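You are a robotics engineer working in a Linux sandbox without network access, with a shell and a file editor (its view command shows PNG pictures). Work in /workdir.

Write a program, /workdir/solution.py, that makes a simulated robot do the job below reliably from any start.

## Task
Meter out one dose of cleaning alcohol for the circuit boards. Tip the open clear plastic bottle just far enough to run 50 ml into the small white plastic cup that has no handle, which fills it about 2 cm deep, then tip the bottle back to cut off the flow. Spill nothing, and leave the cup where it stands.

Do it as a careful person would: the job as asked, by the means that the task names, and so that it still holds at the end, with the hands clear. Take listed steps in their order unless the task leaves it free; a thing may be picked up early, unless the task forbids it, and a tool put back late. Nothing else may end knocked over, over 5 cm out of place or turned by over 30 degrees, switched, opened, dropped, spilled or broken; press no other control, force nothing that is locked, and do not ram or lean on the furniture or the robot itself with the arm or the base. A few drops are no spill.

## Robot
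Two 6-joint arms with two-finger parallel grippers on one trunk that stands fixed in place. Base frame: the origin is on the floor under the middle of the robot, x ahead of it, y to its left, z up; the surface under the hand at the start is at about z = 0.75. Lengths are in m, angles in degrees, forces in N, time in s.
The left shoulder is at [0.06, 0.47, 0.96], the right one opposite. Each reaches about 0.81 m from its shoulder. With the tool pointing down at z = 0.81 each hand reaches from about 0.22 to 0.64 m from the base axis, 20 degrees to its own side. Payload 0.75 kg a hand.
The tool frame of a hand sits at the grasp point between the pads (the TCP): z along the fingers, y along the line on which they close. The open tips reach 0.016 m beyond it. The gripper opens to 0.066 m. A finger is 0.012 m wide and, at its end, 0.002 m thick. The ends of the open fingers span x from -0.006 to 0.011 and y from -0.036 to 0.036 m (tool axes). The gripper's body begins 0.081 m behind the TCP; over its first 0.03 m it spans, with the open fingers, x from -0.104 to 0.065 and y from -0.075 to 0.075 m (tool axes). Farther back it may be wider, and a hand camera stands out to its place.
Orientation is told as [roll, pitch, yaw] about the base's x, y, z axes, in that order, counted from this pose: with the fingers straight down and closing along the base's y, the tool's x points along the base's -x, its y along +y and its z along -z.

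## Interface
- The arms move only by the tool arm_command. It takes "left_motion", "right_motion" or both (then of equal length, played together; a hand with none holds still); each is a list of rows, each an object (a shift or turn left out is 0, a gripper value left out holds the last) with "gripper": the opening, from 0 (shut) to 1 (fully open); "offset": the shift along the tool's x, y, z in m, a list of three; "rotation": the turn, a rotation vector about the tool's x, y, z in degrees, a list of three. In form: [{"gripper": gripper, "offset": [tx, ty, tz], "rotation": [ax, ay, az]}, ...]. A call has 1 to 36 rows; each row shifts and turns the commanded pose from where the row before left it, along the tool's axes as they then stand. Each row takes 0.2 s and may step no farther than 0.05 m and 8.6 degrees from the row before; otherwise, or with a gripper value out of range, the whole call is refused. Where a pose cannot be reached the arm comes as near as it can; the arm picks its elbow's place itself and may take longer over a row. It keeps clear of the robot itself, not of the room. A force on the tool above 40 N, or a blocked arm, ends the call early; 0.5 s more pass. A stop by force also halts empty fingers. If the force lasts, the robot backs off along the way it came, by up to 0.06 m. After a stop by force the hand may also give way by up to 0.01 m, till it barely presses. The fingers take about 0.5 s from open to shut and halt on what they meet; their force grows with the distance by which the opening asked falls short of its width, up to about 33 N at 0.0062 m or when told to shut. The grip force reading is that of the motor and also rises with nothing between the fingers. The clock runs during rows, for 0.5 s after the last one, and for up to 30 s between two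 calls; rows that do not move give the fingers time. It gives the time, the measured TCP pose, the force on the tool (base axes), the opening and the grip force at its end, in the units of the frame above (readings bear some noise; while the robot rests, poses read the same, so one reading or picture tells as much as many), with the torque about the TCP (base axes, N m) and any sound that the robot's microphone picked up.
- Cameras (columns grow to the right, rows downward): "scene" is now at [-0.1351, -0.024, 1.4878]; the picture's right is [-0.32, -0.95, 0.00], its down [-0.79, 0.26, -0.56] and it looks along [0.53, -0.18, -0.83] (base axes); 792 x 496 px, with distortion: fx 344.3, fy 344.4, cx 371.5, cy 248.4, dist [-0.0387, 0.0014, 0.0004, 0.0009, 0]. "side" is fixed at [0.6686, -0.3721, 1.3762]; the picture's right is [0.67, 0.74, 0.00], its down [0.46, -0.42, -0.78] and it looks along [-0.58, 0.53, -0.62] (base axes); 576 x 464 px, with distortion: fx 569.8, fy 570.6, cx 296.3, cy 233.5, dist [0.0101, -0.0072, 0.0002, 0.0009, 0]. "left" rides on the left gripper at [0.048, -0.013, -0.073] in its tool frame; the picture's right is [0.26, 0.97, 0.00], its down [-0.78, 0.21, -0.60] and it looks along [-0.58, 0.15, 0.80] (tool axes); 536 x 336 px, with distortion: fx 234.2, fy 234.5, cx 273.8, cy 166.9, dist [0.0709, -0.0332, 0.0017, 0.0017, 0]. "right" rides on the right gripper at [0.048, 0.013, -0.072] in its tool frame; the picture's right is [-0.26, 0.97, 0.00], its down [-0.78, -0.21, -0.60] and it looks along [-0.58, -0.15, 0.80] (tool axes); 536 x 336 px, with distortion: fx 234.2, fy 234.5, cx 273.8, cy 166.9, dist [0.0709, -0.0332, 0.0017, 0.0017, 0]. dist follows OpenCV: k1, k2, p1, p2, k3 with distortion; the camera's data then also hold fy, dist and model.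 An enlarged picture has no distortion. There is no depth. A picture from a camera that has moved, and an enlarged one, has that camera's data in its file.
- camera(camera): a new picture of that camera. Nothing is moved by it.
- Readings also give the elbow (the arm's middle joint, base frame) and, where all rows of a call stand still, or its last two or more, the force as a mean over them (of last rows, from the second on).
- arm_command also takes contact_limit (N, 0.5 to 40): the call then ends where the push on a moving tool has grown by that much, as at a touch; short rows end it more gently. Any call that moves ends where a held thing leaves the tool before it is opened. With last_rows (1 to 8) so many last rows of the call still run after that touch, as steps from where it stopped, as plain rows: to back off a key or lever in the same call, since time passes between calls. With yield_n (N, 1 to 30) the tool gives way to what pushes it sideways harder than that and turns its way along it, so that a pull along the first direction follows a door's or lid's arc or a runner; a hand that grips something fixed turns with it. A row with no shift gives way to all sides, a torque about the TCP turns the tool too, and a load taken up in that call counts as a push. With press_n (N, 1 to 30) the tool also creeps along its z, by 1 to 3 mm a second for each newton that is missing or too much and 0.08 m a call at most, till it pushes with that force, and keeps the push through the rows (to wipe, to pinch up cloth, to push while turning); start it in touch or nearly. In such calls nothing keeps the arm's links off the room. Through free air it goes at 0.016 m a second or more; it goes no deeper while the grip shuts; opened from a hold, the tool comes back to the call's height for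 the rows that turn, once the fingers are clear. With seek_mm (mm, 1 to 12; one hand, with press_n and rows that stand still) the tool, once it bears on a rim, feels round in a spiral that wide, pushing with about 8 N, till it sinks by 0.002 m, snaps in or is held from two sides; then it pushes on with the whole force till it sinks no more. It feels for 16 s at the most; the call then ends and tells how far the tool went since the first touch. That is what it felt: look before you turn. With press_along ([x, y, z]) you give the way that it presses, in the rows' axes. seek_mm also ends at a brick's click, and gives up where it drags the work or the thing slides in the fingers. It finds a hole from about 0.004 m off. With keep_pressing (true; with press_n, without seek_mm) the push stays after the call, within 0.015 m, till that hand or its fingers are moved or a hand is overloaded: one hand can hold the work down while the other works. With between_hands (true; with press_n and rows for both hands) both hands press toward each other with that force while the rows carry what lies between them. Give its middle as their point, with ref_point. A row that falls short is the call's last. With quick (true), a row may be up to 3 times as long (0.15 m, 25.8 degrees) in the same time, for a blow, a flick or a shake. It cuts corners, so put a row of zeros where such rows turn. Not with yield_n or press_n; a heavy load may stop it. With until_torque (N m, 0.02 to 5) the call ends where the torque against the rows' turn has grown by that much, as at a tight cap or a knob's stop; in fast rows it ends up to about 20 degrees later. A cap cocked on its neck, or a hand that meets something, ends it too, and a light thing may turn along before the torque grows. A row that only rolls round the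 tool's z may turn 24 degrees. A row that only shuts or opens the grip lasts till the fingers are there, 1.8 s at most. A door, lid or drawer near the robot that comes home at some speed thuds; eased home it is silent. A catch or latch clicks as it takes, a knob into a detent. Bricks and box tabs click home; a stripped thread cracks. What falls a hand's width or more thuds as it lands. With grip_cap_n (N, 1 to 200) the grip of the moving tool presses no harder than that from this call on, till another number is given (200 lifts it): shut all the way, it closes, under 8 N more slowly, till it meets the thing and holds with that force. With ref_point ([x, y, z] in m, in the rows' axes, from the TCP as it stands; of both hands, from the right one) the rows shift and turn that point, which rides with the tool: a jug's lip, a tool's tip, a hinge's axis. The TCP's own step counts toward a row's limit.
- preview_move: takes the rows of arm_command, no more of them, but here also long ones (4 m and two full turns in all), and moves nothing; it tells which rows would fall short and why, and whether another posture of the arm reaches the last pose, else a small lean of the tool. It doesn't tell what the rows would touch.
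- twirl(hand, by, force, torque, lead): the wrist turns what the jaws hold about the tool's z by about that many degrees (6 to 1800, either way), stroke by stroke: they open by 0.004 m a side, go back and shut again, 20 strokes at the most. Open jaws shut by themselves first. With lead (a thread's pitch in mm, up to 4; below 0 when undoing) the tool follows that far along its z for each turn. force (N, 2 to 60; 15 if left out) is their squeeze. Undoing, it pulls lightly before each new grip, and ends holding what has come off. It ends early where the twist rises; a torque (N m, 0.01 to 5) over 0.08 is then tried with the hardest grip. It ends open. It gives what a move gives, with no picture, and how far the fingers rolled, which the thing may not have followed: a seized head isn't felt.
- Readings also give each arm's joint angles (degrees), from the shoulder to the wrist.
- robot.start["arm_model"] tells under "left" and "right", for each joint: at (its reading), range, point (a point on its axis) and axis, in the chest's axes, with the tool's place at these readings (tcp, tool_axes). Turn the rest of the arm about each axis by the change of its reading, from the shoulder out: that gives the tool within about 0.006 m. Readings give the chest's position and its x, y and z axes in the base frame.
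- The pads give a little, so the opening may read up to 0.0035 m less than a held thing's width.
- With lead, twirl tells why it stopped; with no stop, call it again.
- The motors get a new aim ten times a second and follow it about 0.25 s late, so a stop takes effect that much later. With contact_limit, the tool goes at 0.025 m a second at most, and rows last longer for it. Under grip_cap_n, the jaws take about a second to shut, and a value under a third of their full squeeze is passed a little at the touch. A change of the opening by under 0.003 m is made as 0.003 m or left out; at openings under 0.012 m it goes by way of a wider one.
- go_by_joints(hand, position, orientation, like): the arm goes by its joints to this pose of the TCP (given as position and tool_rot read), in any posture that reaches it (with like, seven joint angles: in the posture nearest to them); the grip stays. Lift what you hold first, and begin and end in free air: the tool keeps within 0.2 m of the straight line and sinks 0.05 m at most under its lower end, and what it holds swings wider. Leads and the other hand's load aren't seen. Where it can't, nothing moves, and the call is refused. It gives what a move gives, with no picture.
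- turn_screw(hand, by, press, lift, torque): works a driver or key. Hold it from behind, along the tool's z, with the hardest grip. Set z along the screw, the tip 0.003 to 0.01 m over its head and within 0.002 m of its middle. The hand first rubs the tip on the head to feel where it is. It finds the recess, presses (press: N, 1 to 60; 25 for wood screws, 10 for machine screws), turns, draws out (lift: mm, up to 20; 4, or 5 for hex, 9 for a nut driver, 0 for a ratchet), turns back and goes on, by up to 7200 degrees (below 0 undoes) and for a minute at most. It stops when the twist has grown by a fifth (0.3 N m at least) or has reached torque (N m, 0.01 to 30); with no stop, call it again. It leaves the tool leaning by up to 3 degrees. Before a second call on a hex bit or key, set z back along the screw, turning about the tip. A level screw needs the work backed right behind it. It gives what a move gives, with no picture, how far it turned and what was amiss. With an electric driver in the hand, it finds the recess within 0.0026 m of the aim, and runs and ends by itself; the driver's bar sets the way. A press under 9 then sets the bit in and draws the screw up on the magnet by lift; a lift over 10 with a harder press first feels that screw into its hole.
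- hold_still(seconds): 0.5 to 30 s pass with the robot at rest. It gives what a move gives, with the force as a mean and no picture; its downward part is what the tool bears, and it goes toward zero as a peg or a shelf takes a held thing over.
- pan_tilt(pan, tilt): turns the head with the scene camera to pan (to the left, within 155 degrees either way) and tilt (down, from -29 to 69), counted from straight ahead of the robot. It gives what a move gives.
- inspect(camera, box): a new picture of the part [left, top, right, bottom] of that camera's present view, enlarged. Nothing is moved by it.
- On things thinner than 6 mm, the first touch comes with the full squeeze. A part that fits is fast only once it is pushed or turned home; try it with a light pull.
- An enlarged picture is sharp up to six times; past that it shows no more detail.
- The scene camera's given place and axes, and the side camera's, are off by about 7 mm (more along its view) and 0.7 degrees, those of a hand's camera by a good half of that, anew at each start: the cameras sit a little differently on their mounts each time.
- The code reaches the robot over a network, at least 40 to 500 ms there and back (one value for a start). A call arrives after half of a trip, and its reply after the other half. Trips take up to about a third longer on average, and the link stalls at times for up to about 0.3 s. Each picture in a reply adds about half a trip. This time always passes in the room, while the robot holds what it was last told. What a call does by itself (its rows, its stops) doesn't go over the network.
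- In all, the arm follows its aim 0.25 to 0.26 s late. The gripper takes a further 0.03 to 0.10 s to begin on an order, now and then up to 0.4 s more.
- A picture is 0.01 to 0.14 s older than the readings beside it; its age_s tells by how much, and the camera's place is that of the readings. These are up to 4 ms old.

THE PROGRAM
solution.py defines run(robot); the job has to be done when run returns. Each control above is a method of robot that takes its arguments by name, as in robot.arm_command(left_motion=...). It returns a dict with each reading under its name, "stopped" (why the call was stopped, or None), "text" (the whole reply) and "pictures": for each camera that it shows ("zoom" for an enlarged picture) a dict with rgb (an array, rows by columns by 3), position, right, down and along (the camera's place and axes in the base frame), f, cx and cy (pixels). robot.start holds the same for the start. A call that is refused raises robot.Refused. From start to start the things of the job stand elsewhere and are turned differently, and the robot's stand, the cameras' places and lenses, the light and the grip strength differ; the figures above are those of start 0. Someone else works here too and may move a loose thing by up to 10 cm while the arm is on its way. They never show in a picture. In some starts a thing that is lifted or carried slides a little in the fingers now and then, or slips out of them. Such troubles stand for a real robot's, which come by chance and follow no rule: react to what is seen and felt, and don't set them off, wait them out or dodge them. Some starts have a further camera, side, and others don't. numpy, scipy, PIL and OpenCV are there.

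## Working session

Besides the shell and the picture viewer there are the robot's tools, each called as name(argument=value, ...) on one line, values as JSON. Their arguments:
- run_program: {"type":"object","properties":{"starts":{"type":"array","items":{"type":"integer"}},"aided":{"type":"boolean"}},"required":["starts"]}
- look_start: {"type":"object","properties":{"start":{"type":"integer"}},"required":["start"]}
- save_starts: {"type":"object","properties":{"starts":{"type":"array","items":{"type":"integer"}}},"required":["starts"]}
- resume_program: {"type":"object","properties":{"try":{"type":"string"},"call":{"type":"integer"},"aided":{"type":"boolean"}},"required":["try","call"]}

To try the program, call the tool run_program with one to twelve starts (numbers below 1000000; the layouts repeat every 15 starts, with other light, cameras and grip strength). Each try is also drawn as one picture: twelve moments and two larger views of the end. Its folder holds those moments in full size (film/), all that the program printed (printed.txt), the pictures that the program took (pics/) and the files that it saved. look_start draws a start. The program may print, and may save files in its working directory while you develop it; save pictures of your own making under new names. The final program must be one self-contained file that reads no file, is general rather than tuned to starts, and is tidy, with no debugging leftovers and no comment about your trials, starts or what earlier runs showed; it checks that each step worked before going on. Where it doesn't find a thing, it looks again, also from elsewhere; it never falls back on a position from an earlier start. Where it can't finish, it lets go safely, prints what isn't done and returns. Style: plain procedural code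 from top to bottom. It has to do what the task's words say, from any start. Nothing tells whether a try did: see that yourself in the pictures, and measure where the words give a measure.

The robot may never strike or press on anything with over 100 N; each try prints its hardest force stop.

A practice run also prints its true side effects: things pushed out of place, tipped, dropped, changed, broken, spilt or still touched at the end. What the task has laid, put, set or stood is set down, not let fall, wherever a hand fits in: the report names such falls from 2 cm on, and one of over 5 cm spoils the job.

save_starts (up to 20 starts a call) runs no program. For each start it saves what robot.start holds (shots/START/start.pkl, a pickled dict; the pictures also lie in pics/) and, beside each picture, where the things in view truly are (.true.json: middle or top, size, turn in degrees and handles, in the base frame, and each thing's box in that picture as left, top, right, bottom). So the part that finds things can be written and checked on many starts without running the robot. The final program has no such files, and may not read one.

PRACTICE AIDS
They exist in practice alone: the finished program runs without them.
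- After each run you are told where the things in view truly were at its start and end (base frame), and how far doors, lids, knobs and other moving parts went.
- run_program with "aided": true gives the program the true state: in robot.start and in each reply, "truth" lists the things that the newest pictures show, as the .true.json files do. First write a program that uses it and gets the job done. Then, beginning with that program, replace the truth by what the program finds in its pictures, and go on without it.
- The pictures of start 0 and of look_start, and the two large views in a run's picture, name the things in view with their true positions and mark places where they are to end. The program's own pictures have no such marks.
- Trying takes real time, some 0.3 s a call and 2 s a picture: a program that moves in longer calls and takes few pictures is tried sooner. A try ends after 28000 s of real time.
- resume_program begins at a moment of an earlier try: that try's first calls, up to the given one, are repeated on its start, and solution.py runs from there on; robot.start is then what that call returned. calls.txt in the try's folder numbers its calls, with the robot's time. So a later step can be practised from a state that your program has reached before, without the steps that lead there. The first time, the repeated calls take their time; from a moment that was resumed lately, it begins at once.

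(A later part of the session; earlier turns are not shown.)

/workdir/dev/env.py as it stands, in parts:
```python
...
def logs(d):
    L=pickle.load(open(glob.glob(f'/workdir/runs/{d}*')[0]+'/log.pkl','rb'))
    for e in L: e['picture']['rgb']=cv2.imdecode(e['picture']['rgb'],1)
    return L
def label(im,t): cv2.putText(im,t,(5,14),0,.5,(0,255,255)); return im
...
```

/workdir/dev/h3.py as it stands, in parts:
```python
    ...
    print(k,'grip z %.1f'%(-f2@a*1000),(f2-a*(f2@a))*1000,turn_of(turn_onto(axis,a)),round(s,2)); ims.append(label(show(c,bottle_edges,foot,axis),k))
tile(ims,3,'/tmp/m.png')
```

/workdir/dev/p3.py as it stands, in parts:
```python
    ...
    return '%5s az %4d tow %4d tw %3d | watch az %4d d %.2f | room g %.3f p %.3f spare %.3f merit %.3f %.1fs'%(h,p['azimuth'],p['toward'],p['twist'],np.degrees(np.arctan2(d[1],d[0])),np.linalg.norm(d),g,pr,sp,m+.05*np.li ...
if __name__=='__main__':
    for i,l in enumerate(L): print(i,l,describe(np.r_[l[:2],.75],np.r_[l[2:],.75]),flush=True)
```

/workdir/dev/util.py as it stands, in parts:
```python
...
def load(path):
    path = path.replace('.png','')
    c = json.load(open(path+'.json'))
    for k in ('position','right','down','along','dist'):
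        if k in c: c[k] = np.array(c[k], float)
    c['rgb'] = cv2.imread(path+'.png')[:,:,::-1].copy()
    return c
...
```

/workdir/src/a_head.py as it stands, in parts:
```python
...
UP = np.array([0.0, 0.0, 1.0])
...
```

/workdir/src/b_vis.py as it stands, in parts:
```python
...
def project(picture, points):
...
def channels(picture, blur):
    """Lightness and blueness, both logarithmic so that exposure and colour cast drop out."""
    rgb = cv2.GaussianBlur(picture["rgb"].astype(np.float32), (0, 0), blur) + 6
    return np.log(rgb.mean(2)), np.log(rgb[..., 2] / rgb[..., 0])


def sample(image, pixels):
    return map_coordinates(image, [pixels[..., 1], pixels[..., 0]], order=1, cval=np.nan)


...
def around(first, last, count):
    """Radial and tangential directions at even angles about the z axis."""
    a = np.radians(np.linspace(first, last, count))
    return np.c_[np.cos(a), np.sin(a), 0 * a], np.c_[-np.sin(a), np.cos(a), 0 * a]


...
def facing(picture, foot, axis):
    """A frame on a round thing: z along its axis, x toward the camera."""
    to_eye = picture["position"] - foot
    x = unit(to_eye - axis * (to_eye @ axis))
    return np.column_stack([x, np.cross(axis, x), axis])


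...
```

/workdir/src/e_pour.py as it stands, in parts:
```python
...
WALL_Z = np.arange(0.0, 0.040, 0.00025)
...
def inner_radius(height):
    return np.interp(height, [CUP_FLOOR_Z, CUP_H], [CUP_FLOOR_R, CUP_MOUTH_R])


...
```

View /tmp/m1.png

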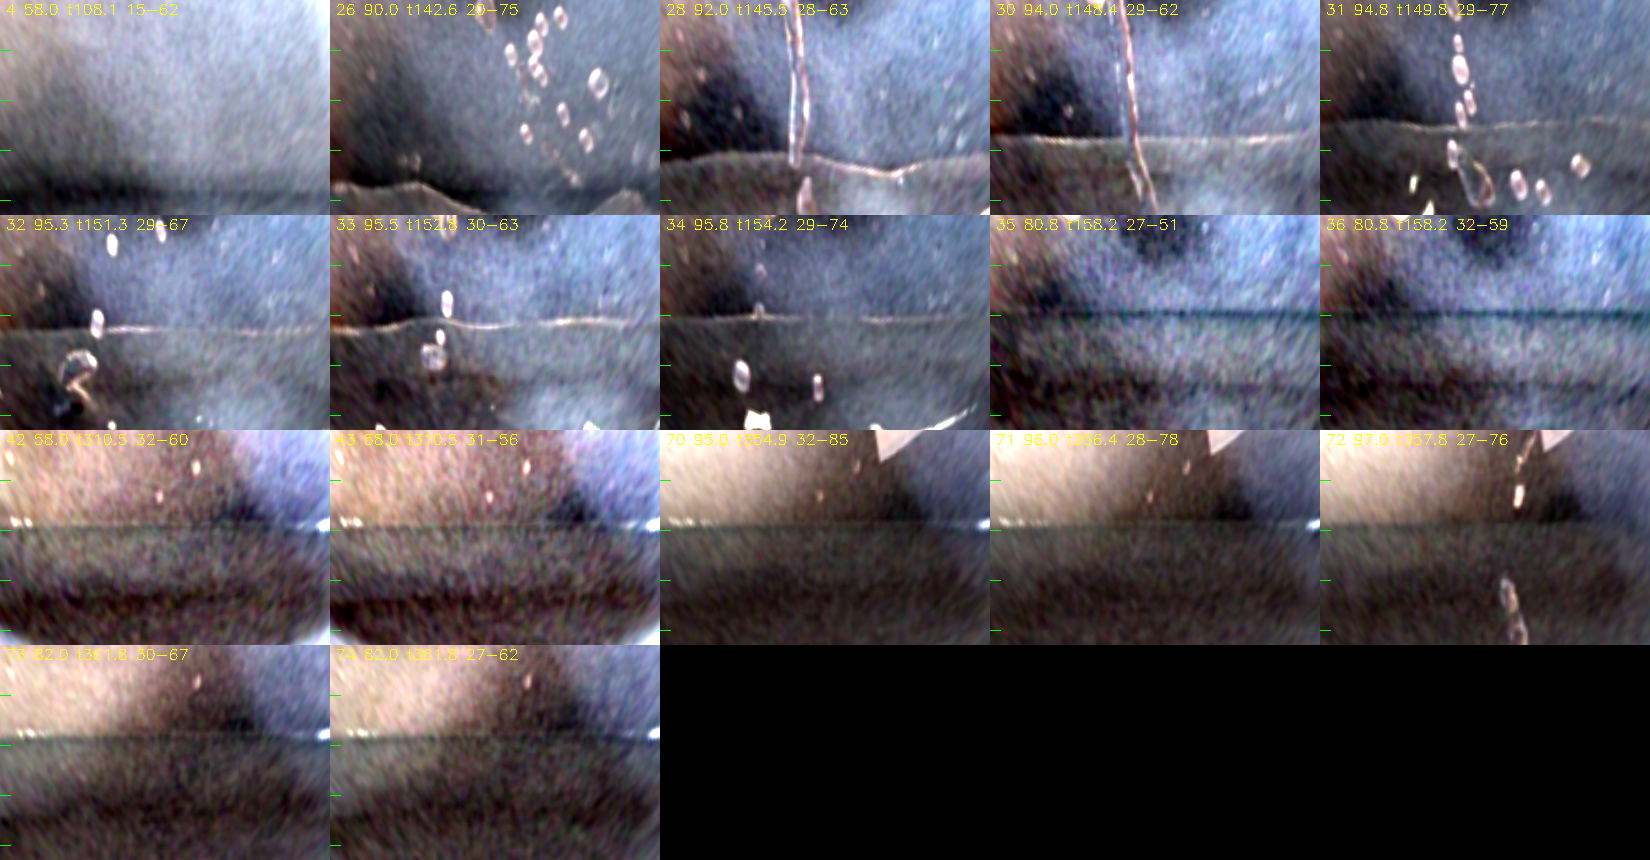

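```bash
cd /workdir/dev; cat > mk.py <<'E'
exec(open("env.py").read())
def strip(picture, foot):
    radial = around(125, 235, 220)[0] @ facing(picture, foot, UP).T
    pixels = project(picture, foot + inner_radius(WALL_Z)[:, None, None] * radial + WALL_Z[:, None, None] * UP)
    return np.nan_to_num(np.stack([sample(image, pixels) for image in channels(picture, 0.7)], -1)).astype(np.float32)
S={}
for r in ('011_start0','011_start3','011_start6','010_start5','015_start1','015_start2','015_start5','015_start7','015_start10','015_start13'):
    L=logs(r); seqs=[]; last=None
    for k,e in enumerate(L):
        t=e['plan']['tilt']; key=tuple(np.round(e['picture']['position'],3))
        if t==40 and (last is None or last!=40): seqs.append([])
        last=t
        if t>=55 or t==0:
            if e['picture']['f']>0 and seqs: seqs[-1].append((k,t,strip(e['picture'],e['plan']['cup'])))
    for i,s in enumerate(seqs[:5]):
        s=[x for x in s if x[1]!=58]; 
        if len(s)>4: S[f'{r}.{i}']=s
pickle.dump(S,open('strips.pkl','wb')); print({k:len(v) for k,v in S.items()})
E
python3 mk.py
cat > lv5.py <<'E'
exec(open("env.py").read())
from scipy.ndimage import gaussian_filter
S=pickle.load(open('strips.pkl','rb'))
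def resp(w,s=2.4,nb=10,broad=2.5,wb=1.0):
    g=lambda a,sg,o: gaussian_filter1d(a,sg,axis=0,order=o,mode='nearest')
    w=w*[1,wb]
    odd=(g(w,s,1)-g(w,s*broad,1))*s*2.5/(1-1/broad); even=g(w,s*1.2,2)*(s*1.2)**2*3.0
    F=np.concatenate([odd,even],-1).reshape(len(w),nb,-1,4)
    M=np.median(F,2); N=np.median(np.abs(F[:,:,4:]-F[:,:,:-4]),2)
    return M,gaussian_filter(np.linalg.norm(N,axis=2),(8,0.7),mode='nearest')
def strength(M,N,mx=5,keep=7,c=0.02):
    T=np.linalg.norm(M,axis=2)/np.hypot(N,c)
    return gaussian_filter1d(np.sort(maximum_filter1d(T,mx,axis=0),1)[:,:keep].mean(1),2)
def track(seq,thr=1.0,al=.4,ref=True,**k):
    R=None; out=[]; lev=0
    for _,t,w in seq:
        M,N=resp(w,**{a:b for a,b in k.items() if a in('s','nb','broad','wb')})
        if R is None: R=M.copy()*ref
        E=strength(M-R,N,**{a:b for a,b in k.items() if a in('mx','keep','c')}); out.append(E)
        Em=np.where((WALL_Z>0.005)&(WALL_Z<0.036),E,0); j=np.argmax(Em)
        if Em[j]>thr: lev=max(lev,WALL_Z[j])
        if ref: R+=al*(M-R)*(WALL_Z>lev+0.004*(lev>0))[:,None,None]
    return np.array(out)
if __name__=='__main__':
  rows=[]
  for ref in (True,False):
    ims=[]
    for name,seq in S.items():
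        E=track(seq,ref=ref); im=cv2.applyColorMap(np.clip(E.T[::-1]/2.5*255,0,255).astype(np.uint8),cv2.COLORMAP_TURBO); im=cv2.resize(im,(200,240),interpolation=cv2.INTER_NEAREST)
        ims.append(label(im,name[1:].replace('start','')))
    ims+=[ims[0]*0]*(16-len(ims)); rows+=[np.hstack(ims[:8]),np.hstack(ims[8:16])]
  cv2.imwrite('/tmp/m.png',np.vstack(rows))
E
python3 lv5.py
```

```text
{'011_start0.0': 30, '011_start3.0': 30, '011_start6.0': 30, '010_start5.0': 30, '015_start1.0': 20, '015_start1.1': 9, '015_start1.2': 12, '015_start1.3': 15, '015_start1.4': 18, '015_start2.0': 28, '015_start5.0': 32, '015_start5.1': 31, '015_start7.0': 31, '015_start10.0': 30, '015_start13.0': 20, '015_start13.1': 9, '015_start13.2': 12, '015_start13.3': 15, '015_start13.4': 18}
```

View /tmp/m.png

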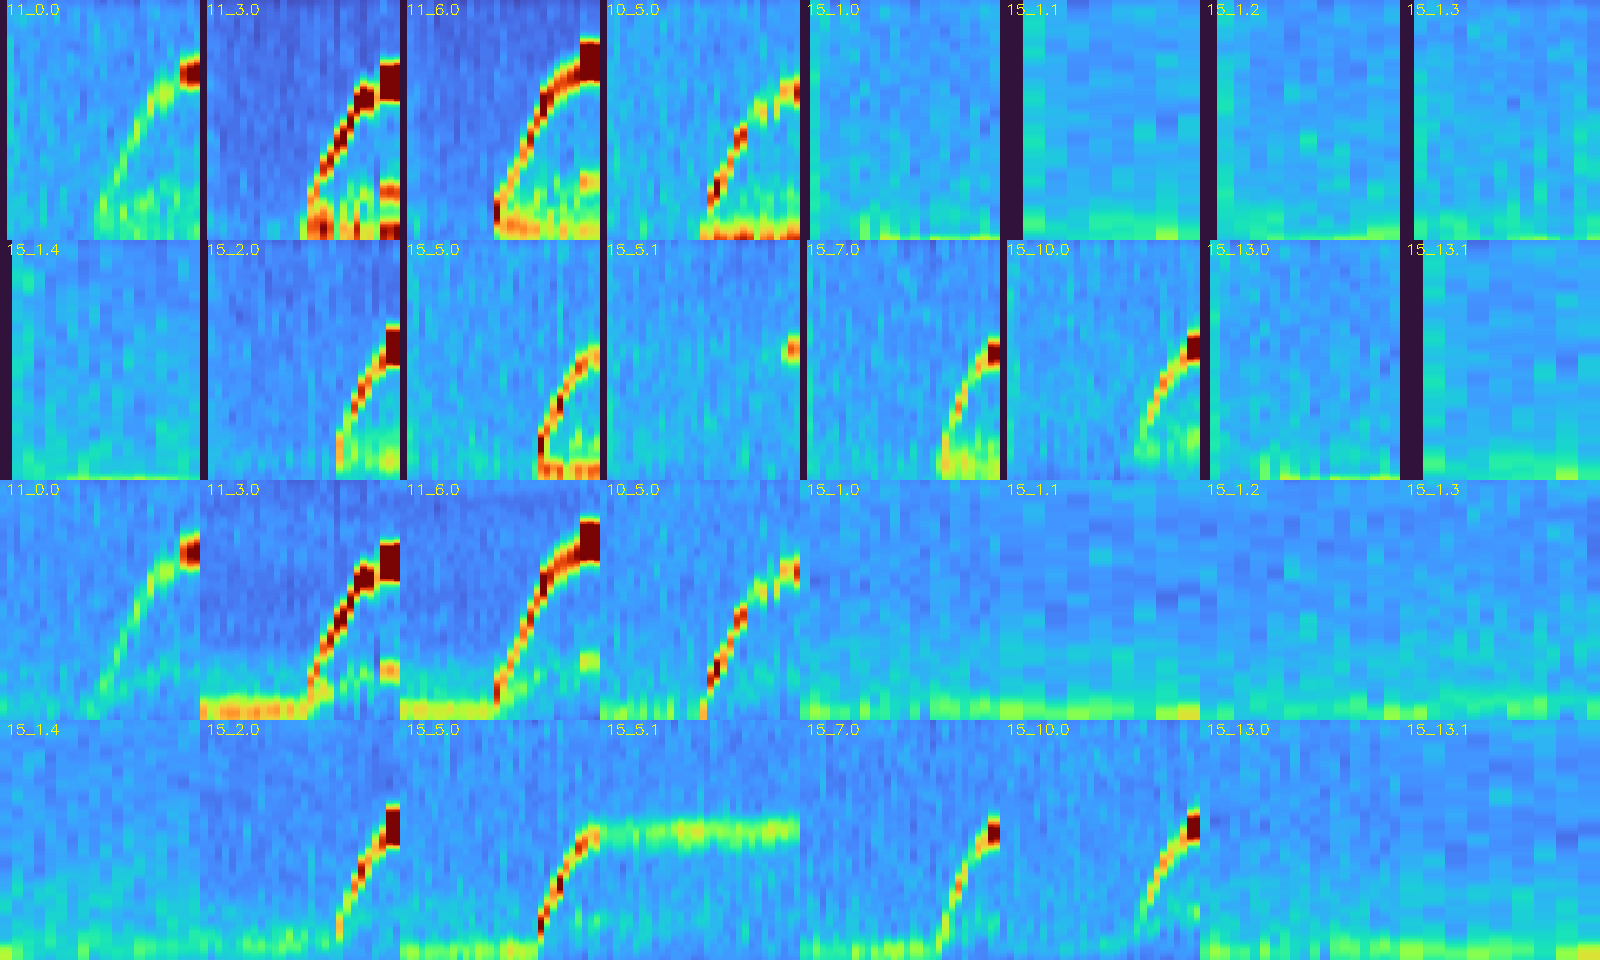

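```bash
cd /workdir/src; wc -l *.py; cat a_head.py; cat e_pour.py
```

```text
  190 a_head.py
  261 b_vis.py
  218 c_plan.py
  170 d_steps.py
   64 dbg.py
  178 e_pour.py
   87 f_run.py
   15 x_grip.py
   33 y_empty.py
 1216 total
"""Meter one dose of alcohol from the open bottle into the white cup.

One hand grips the bottle and tips it about its lip. The camera of the other
hand watches where the lip is and how high the liquid stands in the cup.
Lengths are in m, angles in degrees, volumes in ml.
"""
import cv2
import numpy as np
from scipy.ndimage import gaussian_filter1d, map_coordinates, maximum_filter1d
from scipy.optimize import least_squares
from scipy.signal import find_peaks
from scipy.spatial.transform import Rotation

DOSE, DOSE_SLACK = 50.0, 4.0
TABLE = 0.75
UP = np.array([0.0, 0.0, 1.0])
OTHER = {"left": "right", "right": "left"}
SIDE = {"left": 1, "right": -1}

# The cup: a cone. Radii and heights over its foot.
CUP_FOOT_R, CUP_RIM_R, CUP_H = 0.0302, 0.040, 0.0548
CUP_FLOOR_R, CUP_FLOOR_Z, CUP_MOUTH_R = 0.0272, 0.0028, 0.0367

# The bottle: a label with a blue stripe at its top, and a blue ring on the neck.
BOTTLE_R, BOTTLE_H, MOUTH_R = 0.0283, 0.138, 0.012
LABEL_Z, STRIPE_Z = 0.0278, (0.0759, 0.0831)
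RING_R, RING_Z, RING_TUBE = 0.0132, 0.1207, 0.0014

# The grip: its height on the bottle, the hand's pitch, where the bottle's axis
# crosses the pads (tool frame), and the squeeze in N.
GRIP_Z, GRIP_PITCH, GRIP_POINT, GRIP_FORCE = 0.053, 25.0, np.array([0.004, 0.0, 0.004]), 30.0
# How far back the hand begins its approach, and how high it carries the bottle.
STANDOFF, CARRY = 0.09, 0.10
# The share of a thing's edges that a picture must bear out.
SURE = 0.45


class Trouble(Exception):
    """A step did not work."""


# ---------------------------------------------------------------- geometry

def unit(v):
    return v / np.linalg.norm(v, axis=-1, keepdims=True)


def rx(angle):
    c, s = np.cos(np.radians(angle)), np.sin(np.radians(angle))
    return np.array([[1, 0, 0], [0, c, -s], [0, s, c]])


def ry(angle):
    c, s = np.cos(np.radians(angle)), np.sin(np.radians(angle))
    return np.array([[c, 0, s], [0, 1, 0], [-s, 0, c]])


def rz(angle):
    c, s = np.cos(np.radians(angle)), np.sin(np.radians(angle))
    return np.array([[c, -s, 0], [s, c, 0], [0, 0, 1]])


def turn_by(vector):
    return Rotation.from_rotvec(vector, degrees=True).as_matrix()


def turn_of(matrix):
    return Rotation.from_matrix(matrix).as_rotvec(degrees=True)


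def angle_between(a, b):
    return np.degrees(np.arccos(np.clip(a @ b, -1, 1)))


def turn_onto(a, b):
    """The least rotation that takes the direction a to b."""
    normal = np.cross(a, b)
    return turn_by(normal / (np.linalg.norm(normal) + 1e-12) * angle_between(a, b))


def aim(azimuth, pitch):
    """Tool axes with the fingers along that azimuth, pitched down, closing level."""
    return rz(azimuth) @ ry(pitch + 90)


def line(start, end, step, turn):
    """Poses (position, axes) in even steps from after start up to end."""
    shift, spin = end[0] - start[0], turn_of(start[1].T @ end[1])
    count = int(max(np.linalg.norm(shift) / step, np.linalg.norm(spin) / turn)) + 1
    return [(start[0] + shift * k / count, start[1] @ turn_by(spin * k / count))
            for k in range(1, count + 1)]


# ---------------------------------------------------------------- the arms

def arm_sizes(start, hand):
    model = start["arm_model"][hand]
    points = np.array(model["point"])
    upper = points[3] - points[1]
    return {"shoulder": points[1] + start["chest position"],
            "upper": np.linalg.norm(upper),
            "fore": np.linalg.norm(points[5] - points[3]),
            "hand": np.linalg.norm(model["tcp"] - points[5]),
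            "raise": model["at"][1] + np.degrees(np.arcsin(unit(upper)[2])),
            "most lift": model["range"][1][1]}


def links(arm, joints):
    """The elbow, the wrist and the tool's pose at these six joint angles."""
    swing, lift, bend, roll, flex, spin = joints
    elbow = arm["shoulder"] + (rz(swing) @ ry(lift - arm["raise"]))[:, 0] * arm["upper"]
    fore = rz(swing) @ ry(lift + bend - 90)
    wrist = elbow + fore[:, 0] * arm["fore"]
    axes = fore @ rx(roll) @ ry(flex) @ rx(spin) @ ry(90)
    return elbow, wrist, (wrist + axes[:, 2] * arm["hand"], axes)


def joints_for(arm, pose):
    """Joint angles for a tool pose (elbow up, wrist flexed forward), and the reach to spare."""
    a, b = arm["upper"], arm["fore"]
    reach = pose[0] - pose[1][:, 2] * arm["hand"] - arm["shoulder"]
    length = np.linalg.norm(reach)
    swing = np.degrees(np.arctan2(reach[1], reach[0]))
    rise = np.degrees(np.arcsin(reach[2] / length))
    at_shoulder, at_wrist = np.degrees(np.arccos(np.clip(
        [(a * a + length ** 2 - b * b) / (2 * a * length),
         (b * b + length ** 2 - a * a) / (2 * b * length)], -1, 1)))
    lift, slope = arm["raise"] - rise - at_shoulder, at_wrist - rise
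    m = (rz(swing) @ ry(slope)).T @ pose[1] @ ry(-90)
    roll, flex, spin = np.degrees([np.arctan2(m[1, 0], -m[2, 0]), np.arccos(np.clip(m[0, 0], -1, 1)),
                                   np.arctan2(m[0, 1], m[0, 2])])
    # The upper arm can be lowered only so far, which shortens the reach to low places.
    kink = np.radians(max(arm["raise"] - arm["most lift"] - rise, 0))
    spare = b - np.hypot(length - a * np.cos(kink), a * np.sin(kink))
    return np.array([swing, lift, slope + 90 - lift, roll, flex, spin]), spare


def sweep(arm, start, end, step):
    """Poses after start up to end, with each joint turning evenly, by step at most."""
    first, last = joints_for(arm, start)[0], joints_for(arm, end)[0]
    count = int(np.max(np.abs(last - first) / [0.5, 0.5, 0.5, 1, 1, 1]) / step) + 1
    return [links(arm, first + (last - first) * k / count)[2] for k in range(1, count + 1)]


def park_pose(hand):
    """High and to the side, out of the scene camera's way."""
    return np.array([0.30, 0.36 * SIDE[hand], TABLE + 0.31]), aim(-25 * SIDE[hand], 90)


def pose_of(reply, hand):
    axes = Rotation.from_euler("xyz", reply[hand + "_tool_rot"], degrees=True).as_matrix()
    return np.array(reply[hand + "_position"]), axes @ ry(180)


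def play(bot, hand, poses, gripper=None, **options):
    """Command these poses, one a row unless that is too long a step. bot["goal"] follows the commands."""
    way = [bot["goal"][hand]]
    for pose in poses:
        way += line(way[-1], pose, 0.04, 8.0)
    rows = [{"offset": ((after[0] - position) @ axes).tolist(), "rotation": turn_of(axes.T @ after[1]).tolist()}
            for (position, axes), after in zip(way, way[1:])]
    if gripper is not None:
        rows[0]["gripper"] = gripper
    for first in range(0, len(rows), 36):
        reply = bot["robot"].arm_command(**{hand + "_motion": rows[first:first + 36]}, **options)
        bot["read"] = {each: pose_of(reply, each) for each in OTHER}
        bot["gap"][hand] = reply[hand + "_finger_gap"]
        if reply["stopped"]:
            bot["goal"] = dict(bot["read"])
            raise Trouble(f"the {hand} arm was stopped ({reply['stopped']})")
        bot["goal"][hand] = way[min(first + 36, len(rows))]


def move(bot, hand, pose, step=0.02, turn=5.0):
    play(bot, hand, line(bot["goal"][hand], pose, step, turn))


def swing_to(bot, hand, pose):
    """Take an empty hand a long way through free air, and check that it got there."""
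    play(bot, hand, sweep(bot["arm"][hand], bot["goal"][hand], pose, 5.0))
    if np.linalg.norm(bot["read"][hand][0] - pose[0]) > 0.05:
        raise Trouble(f"the {hand} hand did not get where it was sent")


def steer(bot, hand, pose, step=0.01, turn=2.0):
    """Move by the difference between the pose that is read and this one, which makes up for sag."""
    now, goal = bot["read"][hand], bot["goal"][hand]
    move(bot, hand, (goal[0] + pose[0] - now[0], pose[1] @ now[1].T @ goal[1]), step, turn)


# ---------------------------------------------------------------- the level in the cup

# The heights at which the cup's far wall is read, in ten sectors.
WALL_Z = np.arange(0.0, 0.040, 0.00025)
# While the stream stirs it, the liquid's edge shows this much lower than it will settle.
STIRRED = 0.002


def inner_radius(height):
    return np.interp(height, [CUP_FLOOR_Z, CUP_H], [CUP_FLOOR_R, CUP_MOUTH_R])


def volume_at(height):
    radius, depth = inner_radius(height), max(height - CUP_FLOOR_Z, 0.0)
    return 1e6 * np.pi / 3 * depth * (CUP_FLOOR_R ** 2 + CUP_FLOOR_R * radius + radius ** 2)


def unroll(picture, foot):
    """Lightness and blueness of the cup's far inner wall, by height and sector."""
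    radial = around(125, 235, 220)[0] @ facing(picture, foot, UP).T
    pixels = project(picture, foot + inner_radius(WALL_Z)[:, None, None] * radial + WALL_Z[:, None, None] * UP)
    wall = np.stack([sample(image, pixels) for image in channels(picture, 0.7)], -1) * [1, 1.5]
    return np.median(np.nan_to_num(wall).reshape(len(WALL_Z), 10, -1, 2), 2)


def level_in(wall):
    """The height of the topmost edge that runs right round the wall; 0 if there is none.

    The sectors with the strongest edges are left out, as the stream and the rims of shadows cross a few.
    """
    steps = 6 * np.linalg.norm(gaussian_filter1d(wall, 2.4, axis=0, order=1, mode="nearest"), axis=2)
    strength = gaussian_filter1d(np.sort(maximum_filter1d(steps, 5, axis=0), 1)[:, :7].mean(1), 2)
    strength -= np.percentile(strength, 25)
    least = max(0.02, 0.4 * strength[WALL_Z > 0.01].max())
    peaks = find_peaks(strength, height=least, prominence=0.008)[0]
    return WALL_Z[peaks[-1]] if len(peaks) else 0.0


# ---------------------------------------------------------------- pouring

# About what a further degree of tilt lets out of the bottle, and the tilt at which it is empty.
ML_PER_DEGREE, EMPTY_TILT = 5.7, 106.0


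def righted(picture, watch):
    """The watching camera's place corrected so that the cup stands level where the plan has it."""
    turn, shift = watch["turn"], watch["shift"]
    return dict(picture, position=turn @ picture["position"] + shift,
                **{key: turn @ picture[key] for key in ("right", "down", "along")})


def post_watcher(bot, plan):
    """Bring the other hand's camera over the cup, and find the cup in its picture."""
    watcher = OTHER[plan["hand"]]
    swing_to(bot, watcher, plan["watch"])
    bot["robot"].hold_still(seconds=0.5)
    whole = take(bot, watcher)
    foot, axis, share = locate(whole, cup_edges, plan["cup"], UP, 0.048, 0.024, 4.0)
    if share > SURE:
        picture = enlarge(bot, watcher, whole, foot + 0.03 * UP, 0.055)
        foot, axis, share = fit(picture, cup_edges, foot, axis, (0.006, 0.004, 0.002, 0.001, 0.0005), 0.02, 4.0)
    if share < SURE:
        raise Trouble("the cup is not where it was")
    turn = turn_onto(axis, UP)
    watch = {"camera": watcher, "turn": turn, "shift": plan["cup"] - turn @ foot}
    watch["whole"] = righted(whole, watch)
    return watch


def watch_picture(bot, watch, centre, radius):
    return righted(enlarge(bot, watch["camera"], watch["whole"], centre, radius), watch)


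def look_in_cup(bot, plan, watch):
    """A picture of the cup and the lip, and the cup's wall unrolled from it."""
    for _ in range(2):
        picture = watch_picture(bot, watch, watch_centre(plan), 0.068)
        foot, _, share = fit(picture, cup_edges, plan["cup"], UP, (0.002, 0.001), 0.002, 1.0)
        if share > SURE and np.linalg.norm(np.cross(foot - plan["cup"], unit(foot - picture["position"]))) < 0.004:
            return picture, unroll(picture, plan["cup"])
    raise Trouble("the cup has been moved")


def tip_pose(plan, tilt, shift, turn):
    """The tool's pose for that tilt, with the bottle shifted and turned about its lip."""
    foot, axes = tipped(plan, tilt)
    lip, fix = lip_place(plan, tilt), turn_by(turn)
    return hold_pose(plan["held"], lip + fix @ (foot - lip) + shift, fix @ axes)


def tip(bot, plan, tilt, step, shift=np.zeros(3), turn=np.zeros(3)):
    """Tip the bottle about its lip to this tilt, by step a row, and blend in a correction on the way."""
    count = int(max(abs(tilt - plan["tilt"]) / step - 0.01, np.linalg.norm(shift) / 0.005,
                    np.linalg.norm(turn) / 1.5)) + 1
    poses = [tip_pose(plan, plan["tilt"] + share * (tilt - plan["tilt"]), plan["shift"] + share * shift,
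                      plan["turn"] + share * turn) for share in np.arange(1, count + 1) / count]
    plan.update(tilt=tilt, shift=plan["shift"] + shift, turn=plan["turn"] + turn)
    try:
        play(bot, plan["hand"], poses)
    except Trouble:
        plan["tilt"] = angle_between(bot["read"][plan["hand"]][1] @ plan["held"][1], UP)
        raise


def lip_error(picture, plan, span):
    """The shift and the turn that would bring the bottle, as the picture shows it, to where it belongs."""
    foot, axes = tipped(plan, plan["tilt"])
    foot, axis, share = locate(picture, bottle_edges, foot, axes[:, 2], span, span, 3.0)
    if share < SURE:
        return None
    lip = foot + BOTTLE_H * axis + MOUTH_R * unit(axis * axis[2] - UP)
    return lip_place(plan, plan["tilt"]) - lip, turn_of(turn_onto(axis, axes[:, 2]))


def check_seat(bot, plan):
    """Raise if the hand's own camera shows that the bottle's mouth has shifted in the hand."""
    foot, axis = see_grip(bot, plan["hand"], plan["held"])
    if np.linalg.norm(foot - plan["held"][0] + BOTTLE_H * (axis - plan["held"][1])) > 0.013:
        raise Trouble("the bottle has slid in the fingers")


def line_up(bot, plan, watch):
    """Tip the bottle as far as it can't yet run, and bring the lip over the cup by sight."""
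    for tilt, span, slack in ((40, 0.042, 0.02), (58, 0.024, 0.005)):
        tip(bot, plan, tilt, 3.0)
        for _ in range(6):
            foot, axes = tipped(plan, tilt)
            error = lip_error(watch_picture(bot, watch, foot + 0.09 * axes[:, 2], 0.06 + span), plan, span)
            if error is not None:
                tip(bot, plan, tilt, 3.0, 0.8 * error[0], 0.8 * error[1])
                if np.linalg.norm(error[0]) < slack:
                    break
        else:
            raise Trouble("the lip could not be lined up over the cup")
        check_seat(bot, plan)
    poses = [tip_pose(plan, tilt, plan["shift"], plan["turn"]) for tilt in range(60, 101, 10)]
    if min(joints_for(bot["arm"][plan["hand"]], pose)[1] for pose in poses) < 0.004:
        raise Trouble("the arm can't tip the bottle far enough from this side")


def keep_lip(bot, plan, picture):
    """The shift that keeps the lip over the cup."""
    error = lip_error(picture, plan, 0.009)
    if error is None or np.linalg.norm(error[0]) > 0.01:
        check_seat(bot, plan)
    if error is None or np.linalg.norm(error[0]) < 0.005:
        return np.zeros(3)
    return 0.003 * unit(error[0])


def let_run(bot, plan, watch, dry, most_tilt):
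    """Tip on bit by bit, the slower the fuller the cup, till the dose is in or most_tilt is reached."""
    walls = [dry]
    while True:
        picture, wall = look_in_cup(bot, plan, watch)
        level = level_in(wall - np.mean(walls[-4:], 0))
        missing = DOSE - volume_at(level + STIRRED)
        if missing < 1.0 or plan["tilt"] >= most_tilt:
            return
        if level > 0.009:
            most_tilt = min(most_tilt, plan["tilt"] + missing / ML_PER_DEGREE + 2.5)
        elif level == 0 and plan["tilt"] < 84:
            walls.append(wall)
        step = 2.0 if plan["tilt"] < 78 and level < 0.009 else np.clip(missing / 25, 0.25, 1.0)
        tip(bot, plan, plan["tilt"] + step, 1.0, keep_lip(bot, plan, picture))


def settled_volume(bot, plan, watch, dry):
    bot["robot"].hold_still(seconds=1.5)
    return volume_at(level_in(np.mean([look_in_cup(bot, plan, watch)[1] for _ in range(2)], 0) - dry))


def pour(bot, plan, watch):
    dry = np.mean([look_in_cup(bot, plan, watch)[1] for _ in range(2)], 0)
    let_run(bot, plan, watch, dry, EMPTY_TILT)
    tip(bot, plan, plan["tilt"] - 15, 5.0, 0.012 * UP)
    bot["poured"] = settled_volume(bot, plan, watch, dry)
```

```bash
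cd /workdir/src; cat f_run.py; cat dbg.py; cat ../dev/lv5.py; cat ../dev/mk.py; cat ../dev/env.py
```

```text
# ---------------------------------------------------------------- the job

def serve(bot, plan):
    """Bring the bottle, which is in the hand, to the cup and pour the dose."""
    hand = plan["hand"]
    move(bot, hand, hold_pose(plan["held"], *tipped(plan, 0)), 0.02, 4.0)
    watch = post_watcher(bot, plan)
    plan["held"] = see_grip(bot, hand, plan["held"])
    if tipping_room(bot["arm"][hand], dict(plan, spare=0.0), plan["held"], range(40, 101, 10)) < 0:
        raise Trouble("the bottle sits badly in the hand")
    line_up(bot, plan, watch)
    pour(bot, plan, watch)


def tidy_up(bot, plan):
    """From wherever the work ended: the bottle upright and set down, both hands parked."""
    hand = plan["hand"]
    for _ in range(4):
        try:
            if plan["tilt"] > 0 and holds_bottle(bot, hand):
                tip(bot, plan, 0, 3.0)
            if "watch" in plan:
                swing_to(bot, OTHER[hand], park_pose(OTHER[hand]))
            if plan["stage"] == "holding":
                put_back(bot, plan)
            if plan["stage"] == "near":
                withdraw(bot, plan)
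            swing_to(bot, hand, park_pose(hand))
            return
        except Trouble as trouble:
            print(f"While tidying up: {trouble}.")
    raise Trouble("the hands could not be brought clear")


def attempt(bot, plan):
    """Take the bottle, pour from it or move it as the plan says, and tidy up. Tells whether all went well."""
    plan.update(stage="clear", tilt=0.0, shift=np.zeros(3), turn=np.zeros(3))
    worked = True
    try:
        close_in(bot, plan)
        pick_up(bot, plan)
        if "target" in plan:
            foot, axis = plan["home"]
            plan.update(home=(foot + plan["target"] - plan["bottle"], axis), bottle=plan["target"])
        else:
            serve(bot, plan)
    except Trouble as trouble:
        print(f"Starting over: {trouble}.")
        worked = False
    tidy_up(bot, plan)
    return worked


def next_plan(bot, bottle, cup, spare):
    """The plan for what is still to do, with that much of the arms' reach to spare if it can be had."""
    for places in ({"bottle": bottle, "cup": cup, "spare": reach} for reach in (spare, 0.003)):
        if bot["poured"] < DOSE - DOSE_SLACK:
            plan = plan_pour(bot["arm"], places) or plan_relay(bot["arm"], places, take(bot, "scene"))
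        else:
            plan = plan_carry(bot["arm"], places, bot["origin"])
        if plan:
            return plan
    raise Trouble("no hand can reach where it has to")


def run(robot):
    start = robot.start
    bot = {"robot": robot, "mount": {}, "gap": {}, "poured": 0.0,
           "arm": {hand: arm_sizes(start, hand) for hand in OTHER},
           "read": {hand: pose_of(start, hand) for hand in OTHER},
           "goal": {hand: pose_of(start, hand) for hand in OTHER}}
    try:
        for hand in OTHER:
            swing_to(bot, hand, park_pose(hand))
            bot["mount"][hand] = camera_mount(start, hand, take(bot, hand))
        spare = 0.016
        for _ in range(9):
            bottle, cup = find_things(bot)
            if bot["poured"] >= DOSE - DOSE_SLACK and np.linalg.norm(bottle - bot["origin"]) < 0.035:
                print(f"Done: the cup holds about {bot['poured']:.0f} ml, and the bottle stands in its place.")
                return
            if not attempt(bot, next_plan(bot, bottle, cup, spare)):
                spare = min(spare + 0.005, 0.03)
        raise Trouble("too many attempts went wrong")
    except (Trouble, robot.Refused) as trouble:
        print(f"Not finished: {trouble}. The cup holds about {bot['poured']:.0f} of {DOSE:.0f} ml.")


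# DEBUG
import pickle as _pk
np.set_printoptions(precision=1, suppress=True, linewidth=220)
_LOG = []
_B = {}
def _truth(name):
    for t in _B.get('truth', []):
        if t['name'] == name: return t
def _t(): return '%5.1f' % _B['time']
def _wrap(name, after):
    f = globals()[name]
    def g(*a, **k):
        if a and isinstance(a[0], dict) and 'robot' in a[0]: _B['bot'] = a[0]
        r = f(*a, **k); after(r, *a, **k); return r
    globals()[name] = g
def _say(*a):
    with open('log.txt', 'a') as f: print(_t(), *a, file=f)
def _n():
    return _B.get('n', 0)
def _loc(r, *a, **k): _B['share'] = r[2]; _B['seen'] = r
_wrap('fit', _loc)
_wrap('take', lambda r, *a: None)
_wrap('camera_mount', lambda r, rep, h, p: _say('lens', h, (r['true'] - r['stated']) * 1000))
_wrap('find_things', lambda r, b: _say('found', r[0] * 1000, r[1] * 1000))
_wrap('on_table', lambda r, *a: _say('on_table', a[1], a[3].__name__, None if r is None else r * 1000, '%.2f' % _B['share']))
def _plan(r, *a):
    _B['plan'] = r; _say('plan', {k: r[k] * 1000 if k == 'target' else r[k] for k in ('hand', 'azimuth', 'toward', 'twist', 'target', 'spare') if k in r})
_wrap('next_plan', _plan)
_wrap('level_in', lambda r, w: _say('LEVEL', len(_LOG) - 1, 'tilt %.2f z %.2f ml %.1f' % (_B['plan']['tilt'], r * 1000, volume_at(r))))
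def _sb(r, bot, hand, *a):
    p, R = bot['read'][hand]; t = _truth('alcohol bottle')
    _say('bottle', 'tool', (r[0] + GRIP_Z * r[1] - p) @ R * 1000, 'ang', turn_of(turn_onto(level_grip()[1], r[1] @ R)), '%.2f' % _B['share'], 'sag', (p - bot['goal'][hand][0]) * 1000,
         'gap', bot['gap'][hand], 'F', _B[hand + '_contact_force'], t and (t['centre'], t['tilt']))
_wrap('see_bottle', _sb)
def _sg(r, bot, hand, held):
    t = _truth('alcohol bottle'); f, a = r
    _say('grip z %.1f' % (-f @ a * 1000), (f - a * (f @ a)) * 1000, turn_of(turn_onto(level_grip()[1], a)), '%.2f' % _B['share'], 'gap', bot['gap'][hand], _B[hand + '_grip_force'], t and (t['centre'], t['tilt']))
_wrap('see_grip', _sg)
_wrap('post_watcher', lambda r, bot, plan: _say('watch', 'turn', turn_of(r['turn']), 'off', (r['turn'].T @ (plan['cup'] - r['shift']) - plan['cup']) * 1000, '%.2f' % _B['share']))
def _wp(r, bot, watch, *a):
    p = _B['plan']
    _LOG.append(dict(picture=dict(r, rgb=cv2.imencode('.png', r['rgb'])[1]), time=_B['time'], plan={k: p[k] for k in p}, truth=_truth('alcohol bottle'), cup=_truth('weighing cup')))
_wrap('watch_picture', _wp)
def _le(r, pic, plan, span):
    t = _truth('alcohol bottle'); Z = rz(plan['toward'])
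    _say('lip', len(_LOG) - 1, 'tilt %.1f' % plan['tilt'], r and (r[0] @ Z * 1000, r[1] @ Z), '%.2f' % _B['share'], 'fix', plan['shift'] * 1000, plan['turn'], t and t['tilt'], t and r and ('ERR', (_B['seen'][0] + 0.069 * _B['seen'][1] - plan['cup'] - np.array(t['centre']) + np.r_[_B['cup'][:2], .75]) @ Z * 1000, '%.1f' % angle_between(_B['seen'][1], UP)))
_wrap('lip_error', _le)
_wrap('put_back', lambda r, bot, plan: _say('put', (bot['read'][plan['hand']][0] - grip_for(plan, plan['held'], *plan['home'])[0]) * 1000, (bot['read'][plan['hand']][0] - bot['goal'][plan['hand']][0]) * 1000))
class _Spy:
    def __init__(s, r): s.r = r; s.start = r.start; s.Refused = r.Refused; _B['time'] = 0
    def __getattr__(s, n):
        def g(**k):
            r = getattr(s.r, n)(**k)
            _B.update({k: v for k, v in r.items() if k in ('time', 'left_contact_force', 'right_contact_force', 'left_grip_force', 'right_grip_force') or (k == 'truth' and r.get('pictures'))})
            if _truth('weighing cup'): _B['cup'] = _truth('weighing cup')['centre']
            if n == 'arm_command' and ('short' in r['text'] or 'reach' in r['text'] or 'sound' in r['text'] or r['stopped']): _say('TEXT', [l for l in r['text'].splitlines() if not l.startswith(('left_', 'right_', 'chest', 'head', 'time'))])
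            return r
        return g
_run = run
def run(robot):
    try: _run(_Spy(robot))
    finally: _pk.dump(_LOG, open('log.pkl', 'wb'))
exec(open("env.py").read())
from scipy.ndimage import gaussian_filter
S=pickle.load(open('strips.pkl','rb'))
def resp(w,s=2.4,nb=10,broad=2.5,wb=1.0):
    g=lambda a,sg,o: gaussian_filter1d(a,sg,axis=0,order=o,mode='nearest')
    w=w*[1,wb]
    odd=(g(w,s,1)-g(w,s*broad,1))*s*2.5/(1-1/broad); even=g(w,s*1.2,2)*(s*1.2)**2*3.0
    F=np.concatenate([odd,even],-1).reshape(len(w),nb,-1,4)
    M=np.median(F,2); N=np.median(np.abs(F[:,:,4:]-F[:,:,:-4]),2)
    return M,gaussian_filter(np.linalg.norm(N,axis=2),(8,0.7),mode='nearest')
def strength(M,N,mx=5,keep=7,c=0.02):
    T=np.linalg.norm(M,axis=2)/np.hypot(N,c)
    return gaussian_filter1d(np.sort(maximum_filter1d(T,mx,axis=0),1)[:,:keep].mean(1),2)
def track(seq,thr=1.0,al=.4,ref=True,**k):
    R=None; out=[]; lev=0
    for _,t,w in seq:
        M,N=resp(w,**{a:b for a,b in k.items() if a in('s','nb','broad','wb')})
        if R is None: R=M.copy()*ref
        E=strength(M-R,N,**{a:b for a,b in k.items() if a in('mx','keep','c')}); out.append(E)
        Em=np.where((WALL_Z>0.005)&(WALL_Z<0.036),E,0); j=np.argmax(Em)
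        if Em[j]>thr: lev=max(lev,WALL_Z[j])
        if ref: R+=al*(M-R)*(WALL_Z>lev+0.004*(lev>0))[:,None,None]
    return np.array(out)
if __name__=='__main__':
  rows=[]
  for ref in (True,False):
    ims=[]
    for name,seq in S.items():
        E=track(seq,ref=ref); im=cv2.applyColorMap(np.clip(E.T[::-1]/2.5*255,0,255).astype(np.uint8),cv2.COLORMAP_TURBO); im=cv2.resize(im,(200,240),interpolation=cv2.INTER_NEAREST)
        ims.append(label(im,name[1:].replace('start','')))
    ims+=[ims[0]*0]*(16-len(ims)); rows+=[np.hstack(ims[:8]),np.hstack(ims[8:16])]
  cv2.imwrite('/tmp/m.png',np.vstack(rows))
exec(open("env.py").read())
def strip(picture, foot):
    radial = around(125, 235, 220)[0] @ facing(picture, foot, UP).T
    pixels = project(picture, foot + inner_radius(WALL_Z)[:, None, None] * radial + WALL_Z[:, None, None] * UP)
    return np.nan_to_num(np.stack([sample(image, pixels) for image in channels(picture, 0.7)], -1)).astype(np.float32)
S={}
for r in ('011_start0','011_start3','011_start6','010_start5','015_start1','015_start2','015_start5','015_start7','015_start10','015_start13'):
    L=logs(r); seqs=[]; last=None
    for k,e in enumerate(L):
        t=e['plan']['tilt']; key=tuple(np.round(e['picture']['position'],3))
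        if t==40 and (last is None or last!=40): seqs.append([])
        last=t
        if t>=55 or t==0:
            if e['picture']['f']>0 and seqs: seqs[-1].append((k,t,strip(e['picture'],e['plan']['cup'])))
    for i,s in enumerate(seqs[:5]):
        s=[x for x in s if x[1]!=58]; 
        if len(s)>4: S[f'{r}.{i}']=s
pickle.dump(S,open('strips.pkl','wb')); print({k:len(v) for k,v in S.items()})
from util import *
import glob,pickle,time,sys
for _f in ('a_head','b_vis','c_plan','d_steps','e_pour'): exec(open(f'/workdir/src/{_f}.py').read())
np.set_printoptions(precision=3,suppress=True,linewidth=200)
def show(c,model,foot,axis,s=1):
    im=bright(c['rgb'],s); P,uv,n,k=lay_round(c,model,foot,axis); off,ok=snap(channels(c,1.0),uv,n,k,4.0); g=ok&(abs(off)<1.6)
    dots(im,uv[g],(0,255,0),s); dots(im,uv[~g],(0,0,255),s); return im
def logs(d):
    L=pickle.load(open(glob.glob(f'/workdir/runs/{d}*')[0]+'/log.pkl','rb'))
    for e in L: e['picture']['rgb']=cv2.imdecode(e['picture']['rgb'],1)
    return L
def label(im,t): cv2.putText(im,t,(5,14),0,.5,(0,255,255)); return im
COL=[(200,80,0),(0,140,255),(0,160,0),(0,0,220),(180,0,180),(60,90,140),(0,0,0),(160,160,0),(120,120,120)]
def plot(curves,xr,yr,title='',W=520,H=260,xs=5,ys=0.1):
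    im=np.full((H,W,3),255,np.uint8); X=lambda x:((np.asarray(x)-xr[0])/(xr[1]-xr[0])*W); Y=lambda y:((yr[1]-np.asarray(y))/(yr[1]-yr[0])*H)
    for x in np.arange(np.ceil(xr[0]/xs)*xs,xr[1],xs): cv2.line(im,(int(X(x)),0),(int(X(x)),H),(225,225,225)); cv2.putText(im,'%g'%x,(int(X(x)),H-3),0,.35,(0,0,0))
    for y in np.arange(np.ceil(yr[0]/ys)*ys,yr[1],ys): cv2.line(im,(0,int(Y(y))),(W,int(Y(y))),(225,225,225)); cv2.putText(im,'%g'%round(y,3),(0,int(Y(y))),0,.35,(0,0,0))
    for i,(x,y) in enumerate(curves): cv2.polylines(im,[np.nan_to_num(np.c_[X(x),Y(y)]).clip(-999,2999).astype(np.int32)],False,COL[i%len(COL)],1,cv2.LINE_AA)
    cv2.putText(im,title,(40,14),0,.5,(0,0,0)); cv2.rectangle(im,(0,0),(W-1,H-1),(0,0,0)); return im
```

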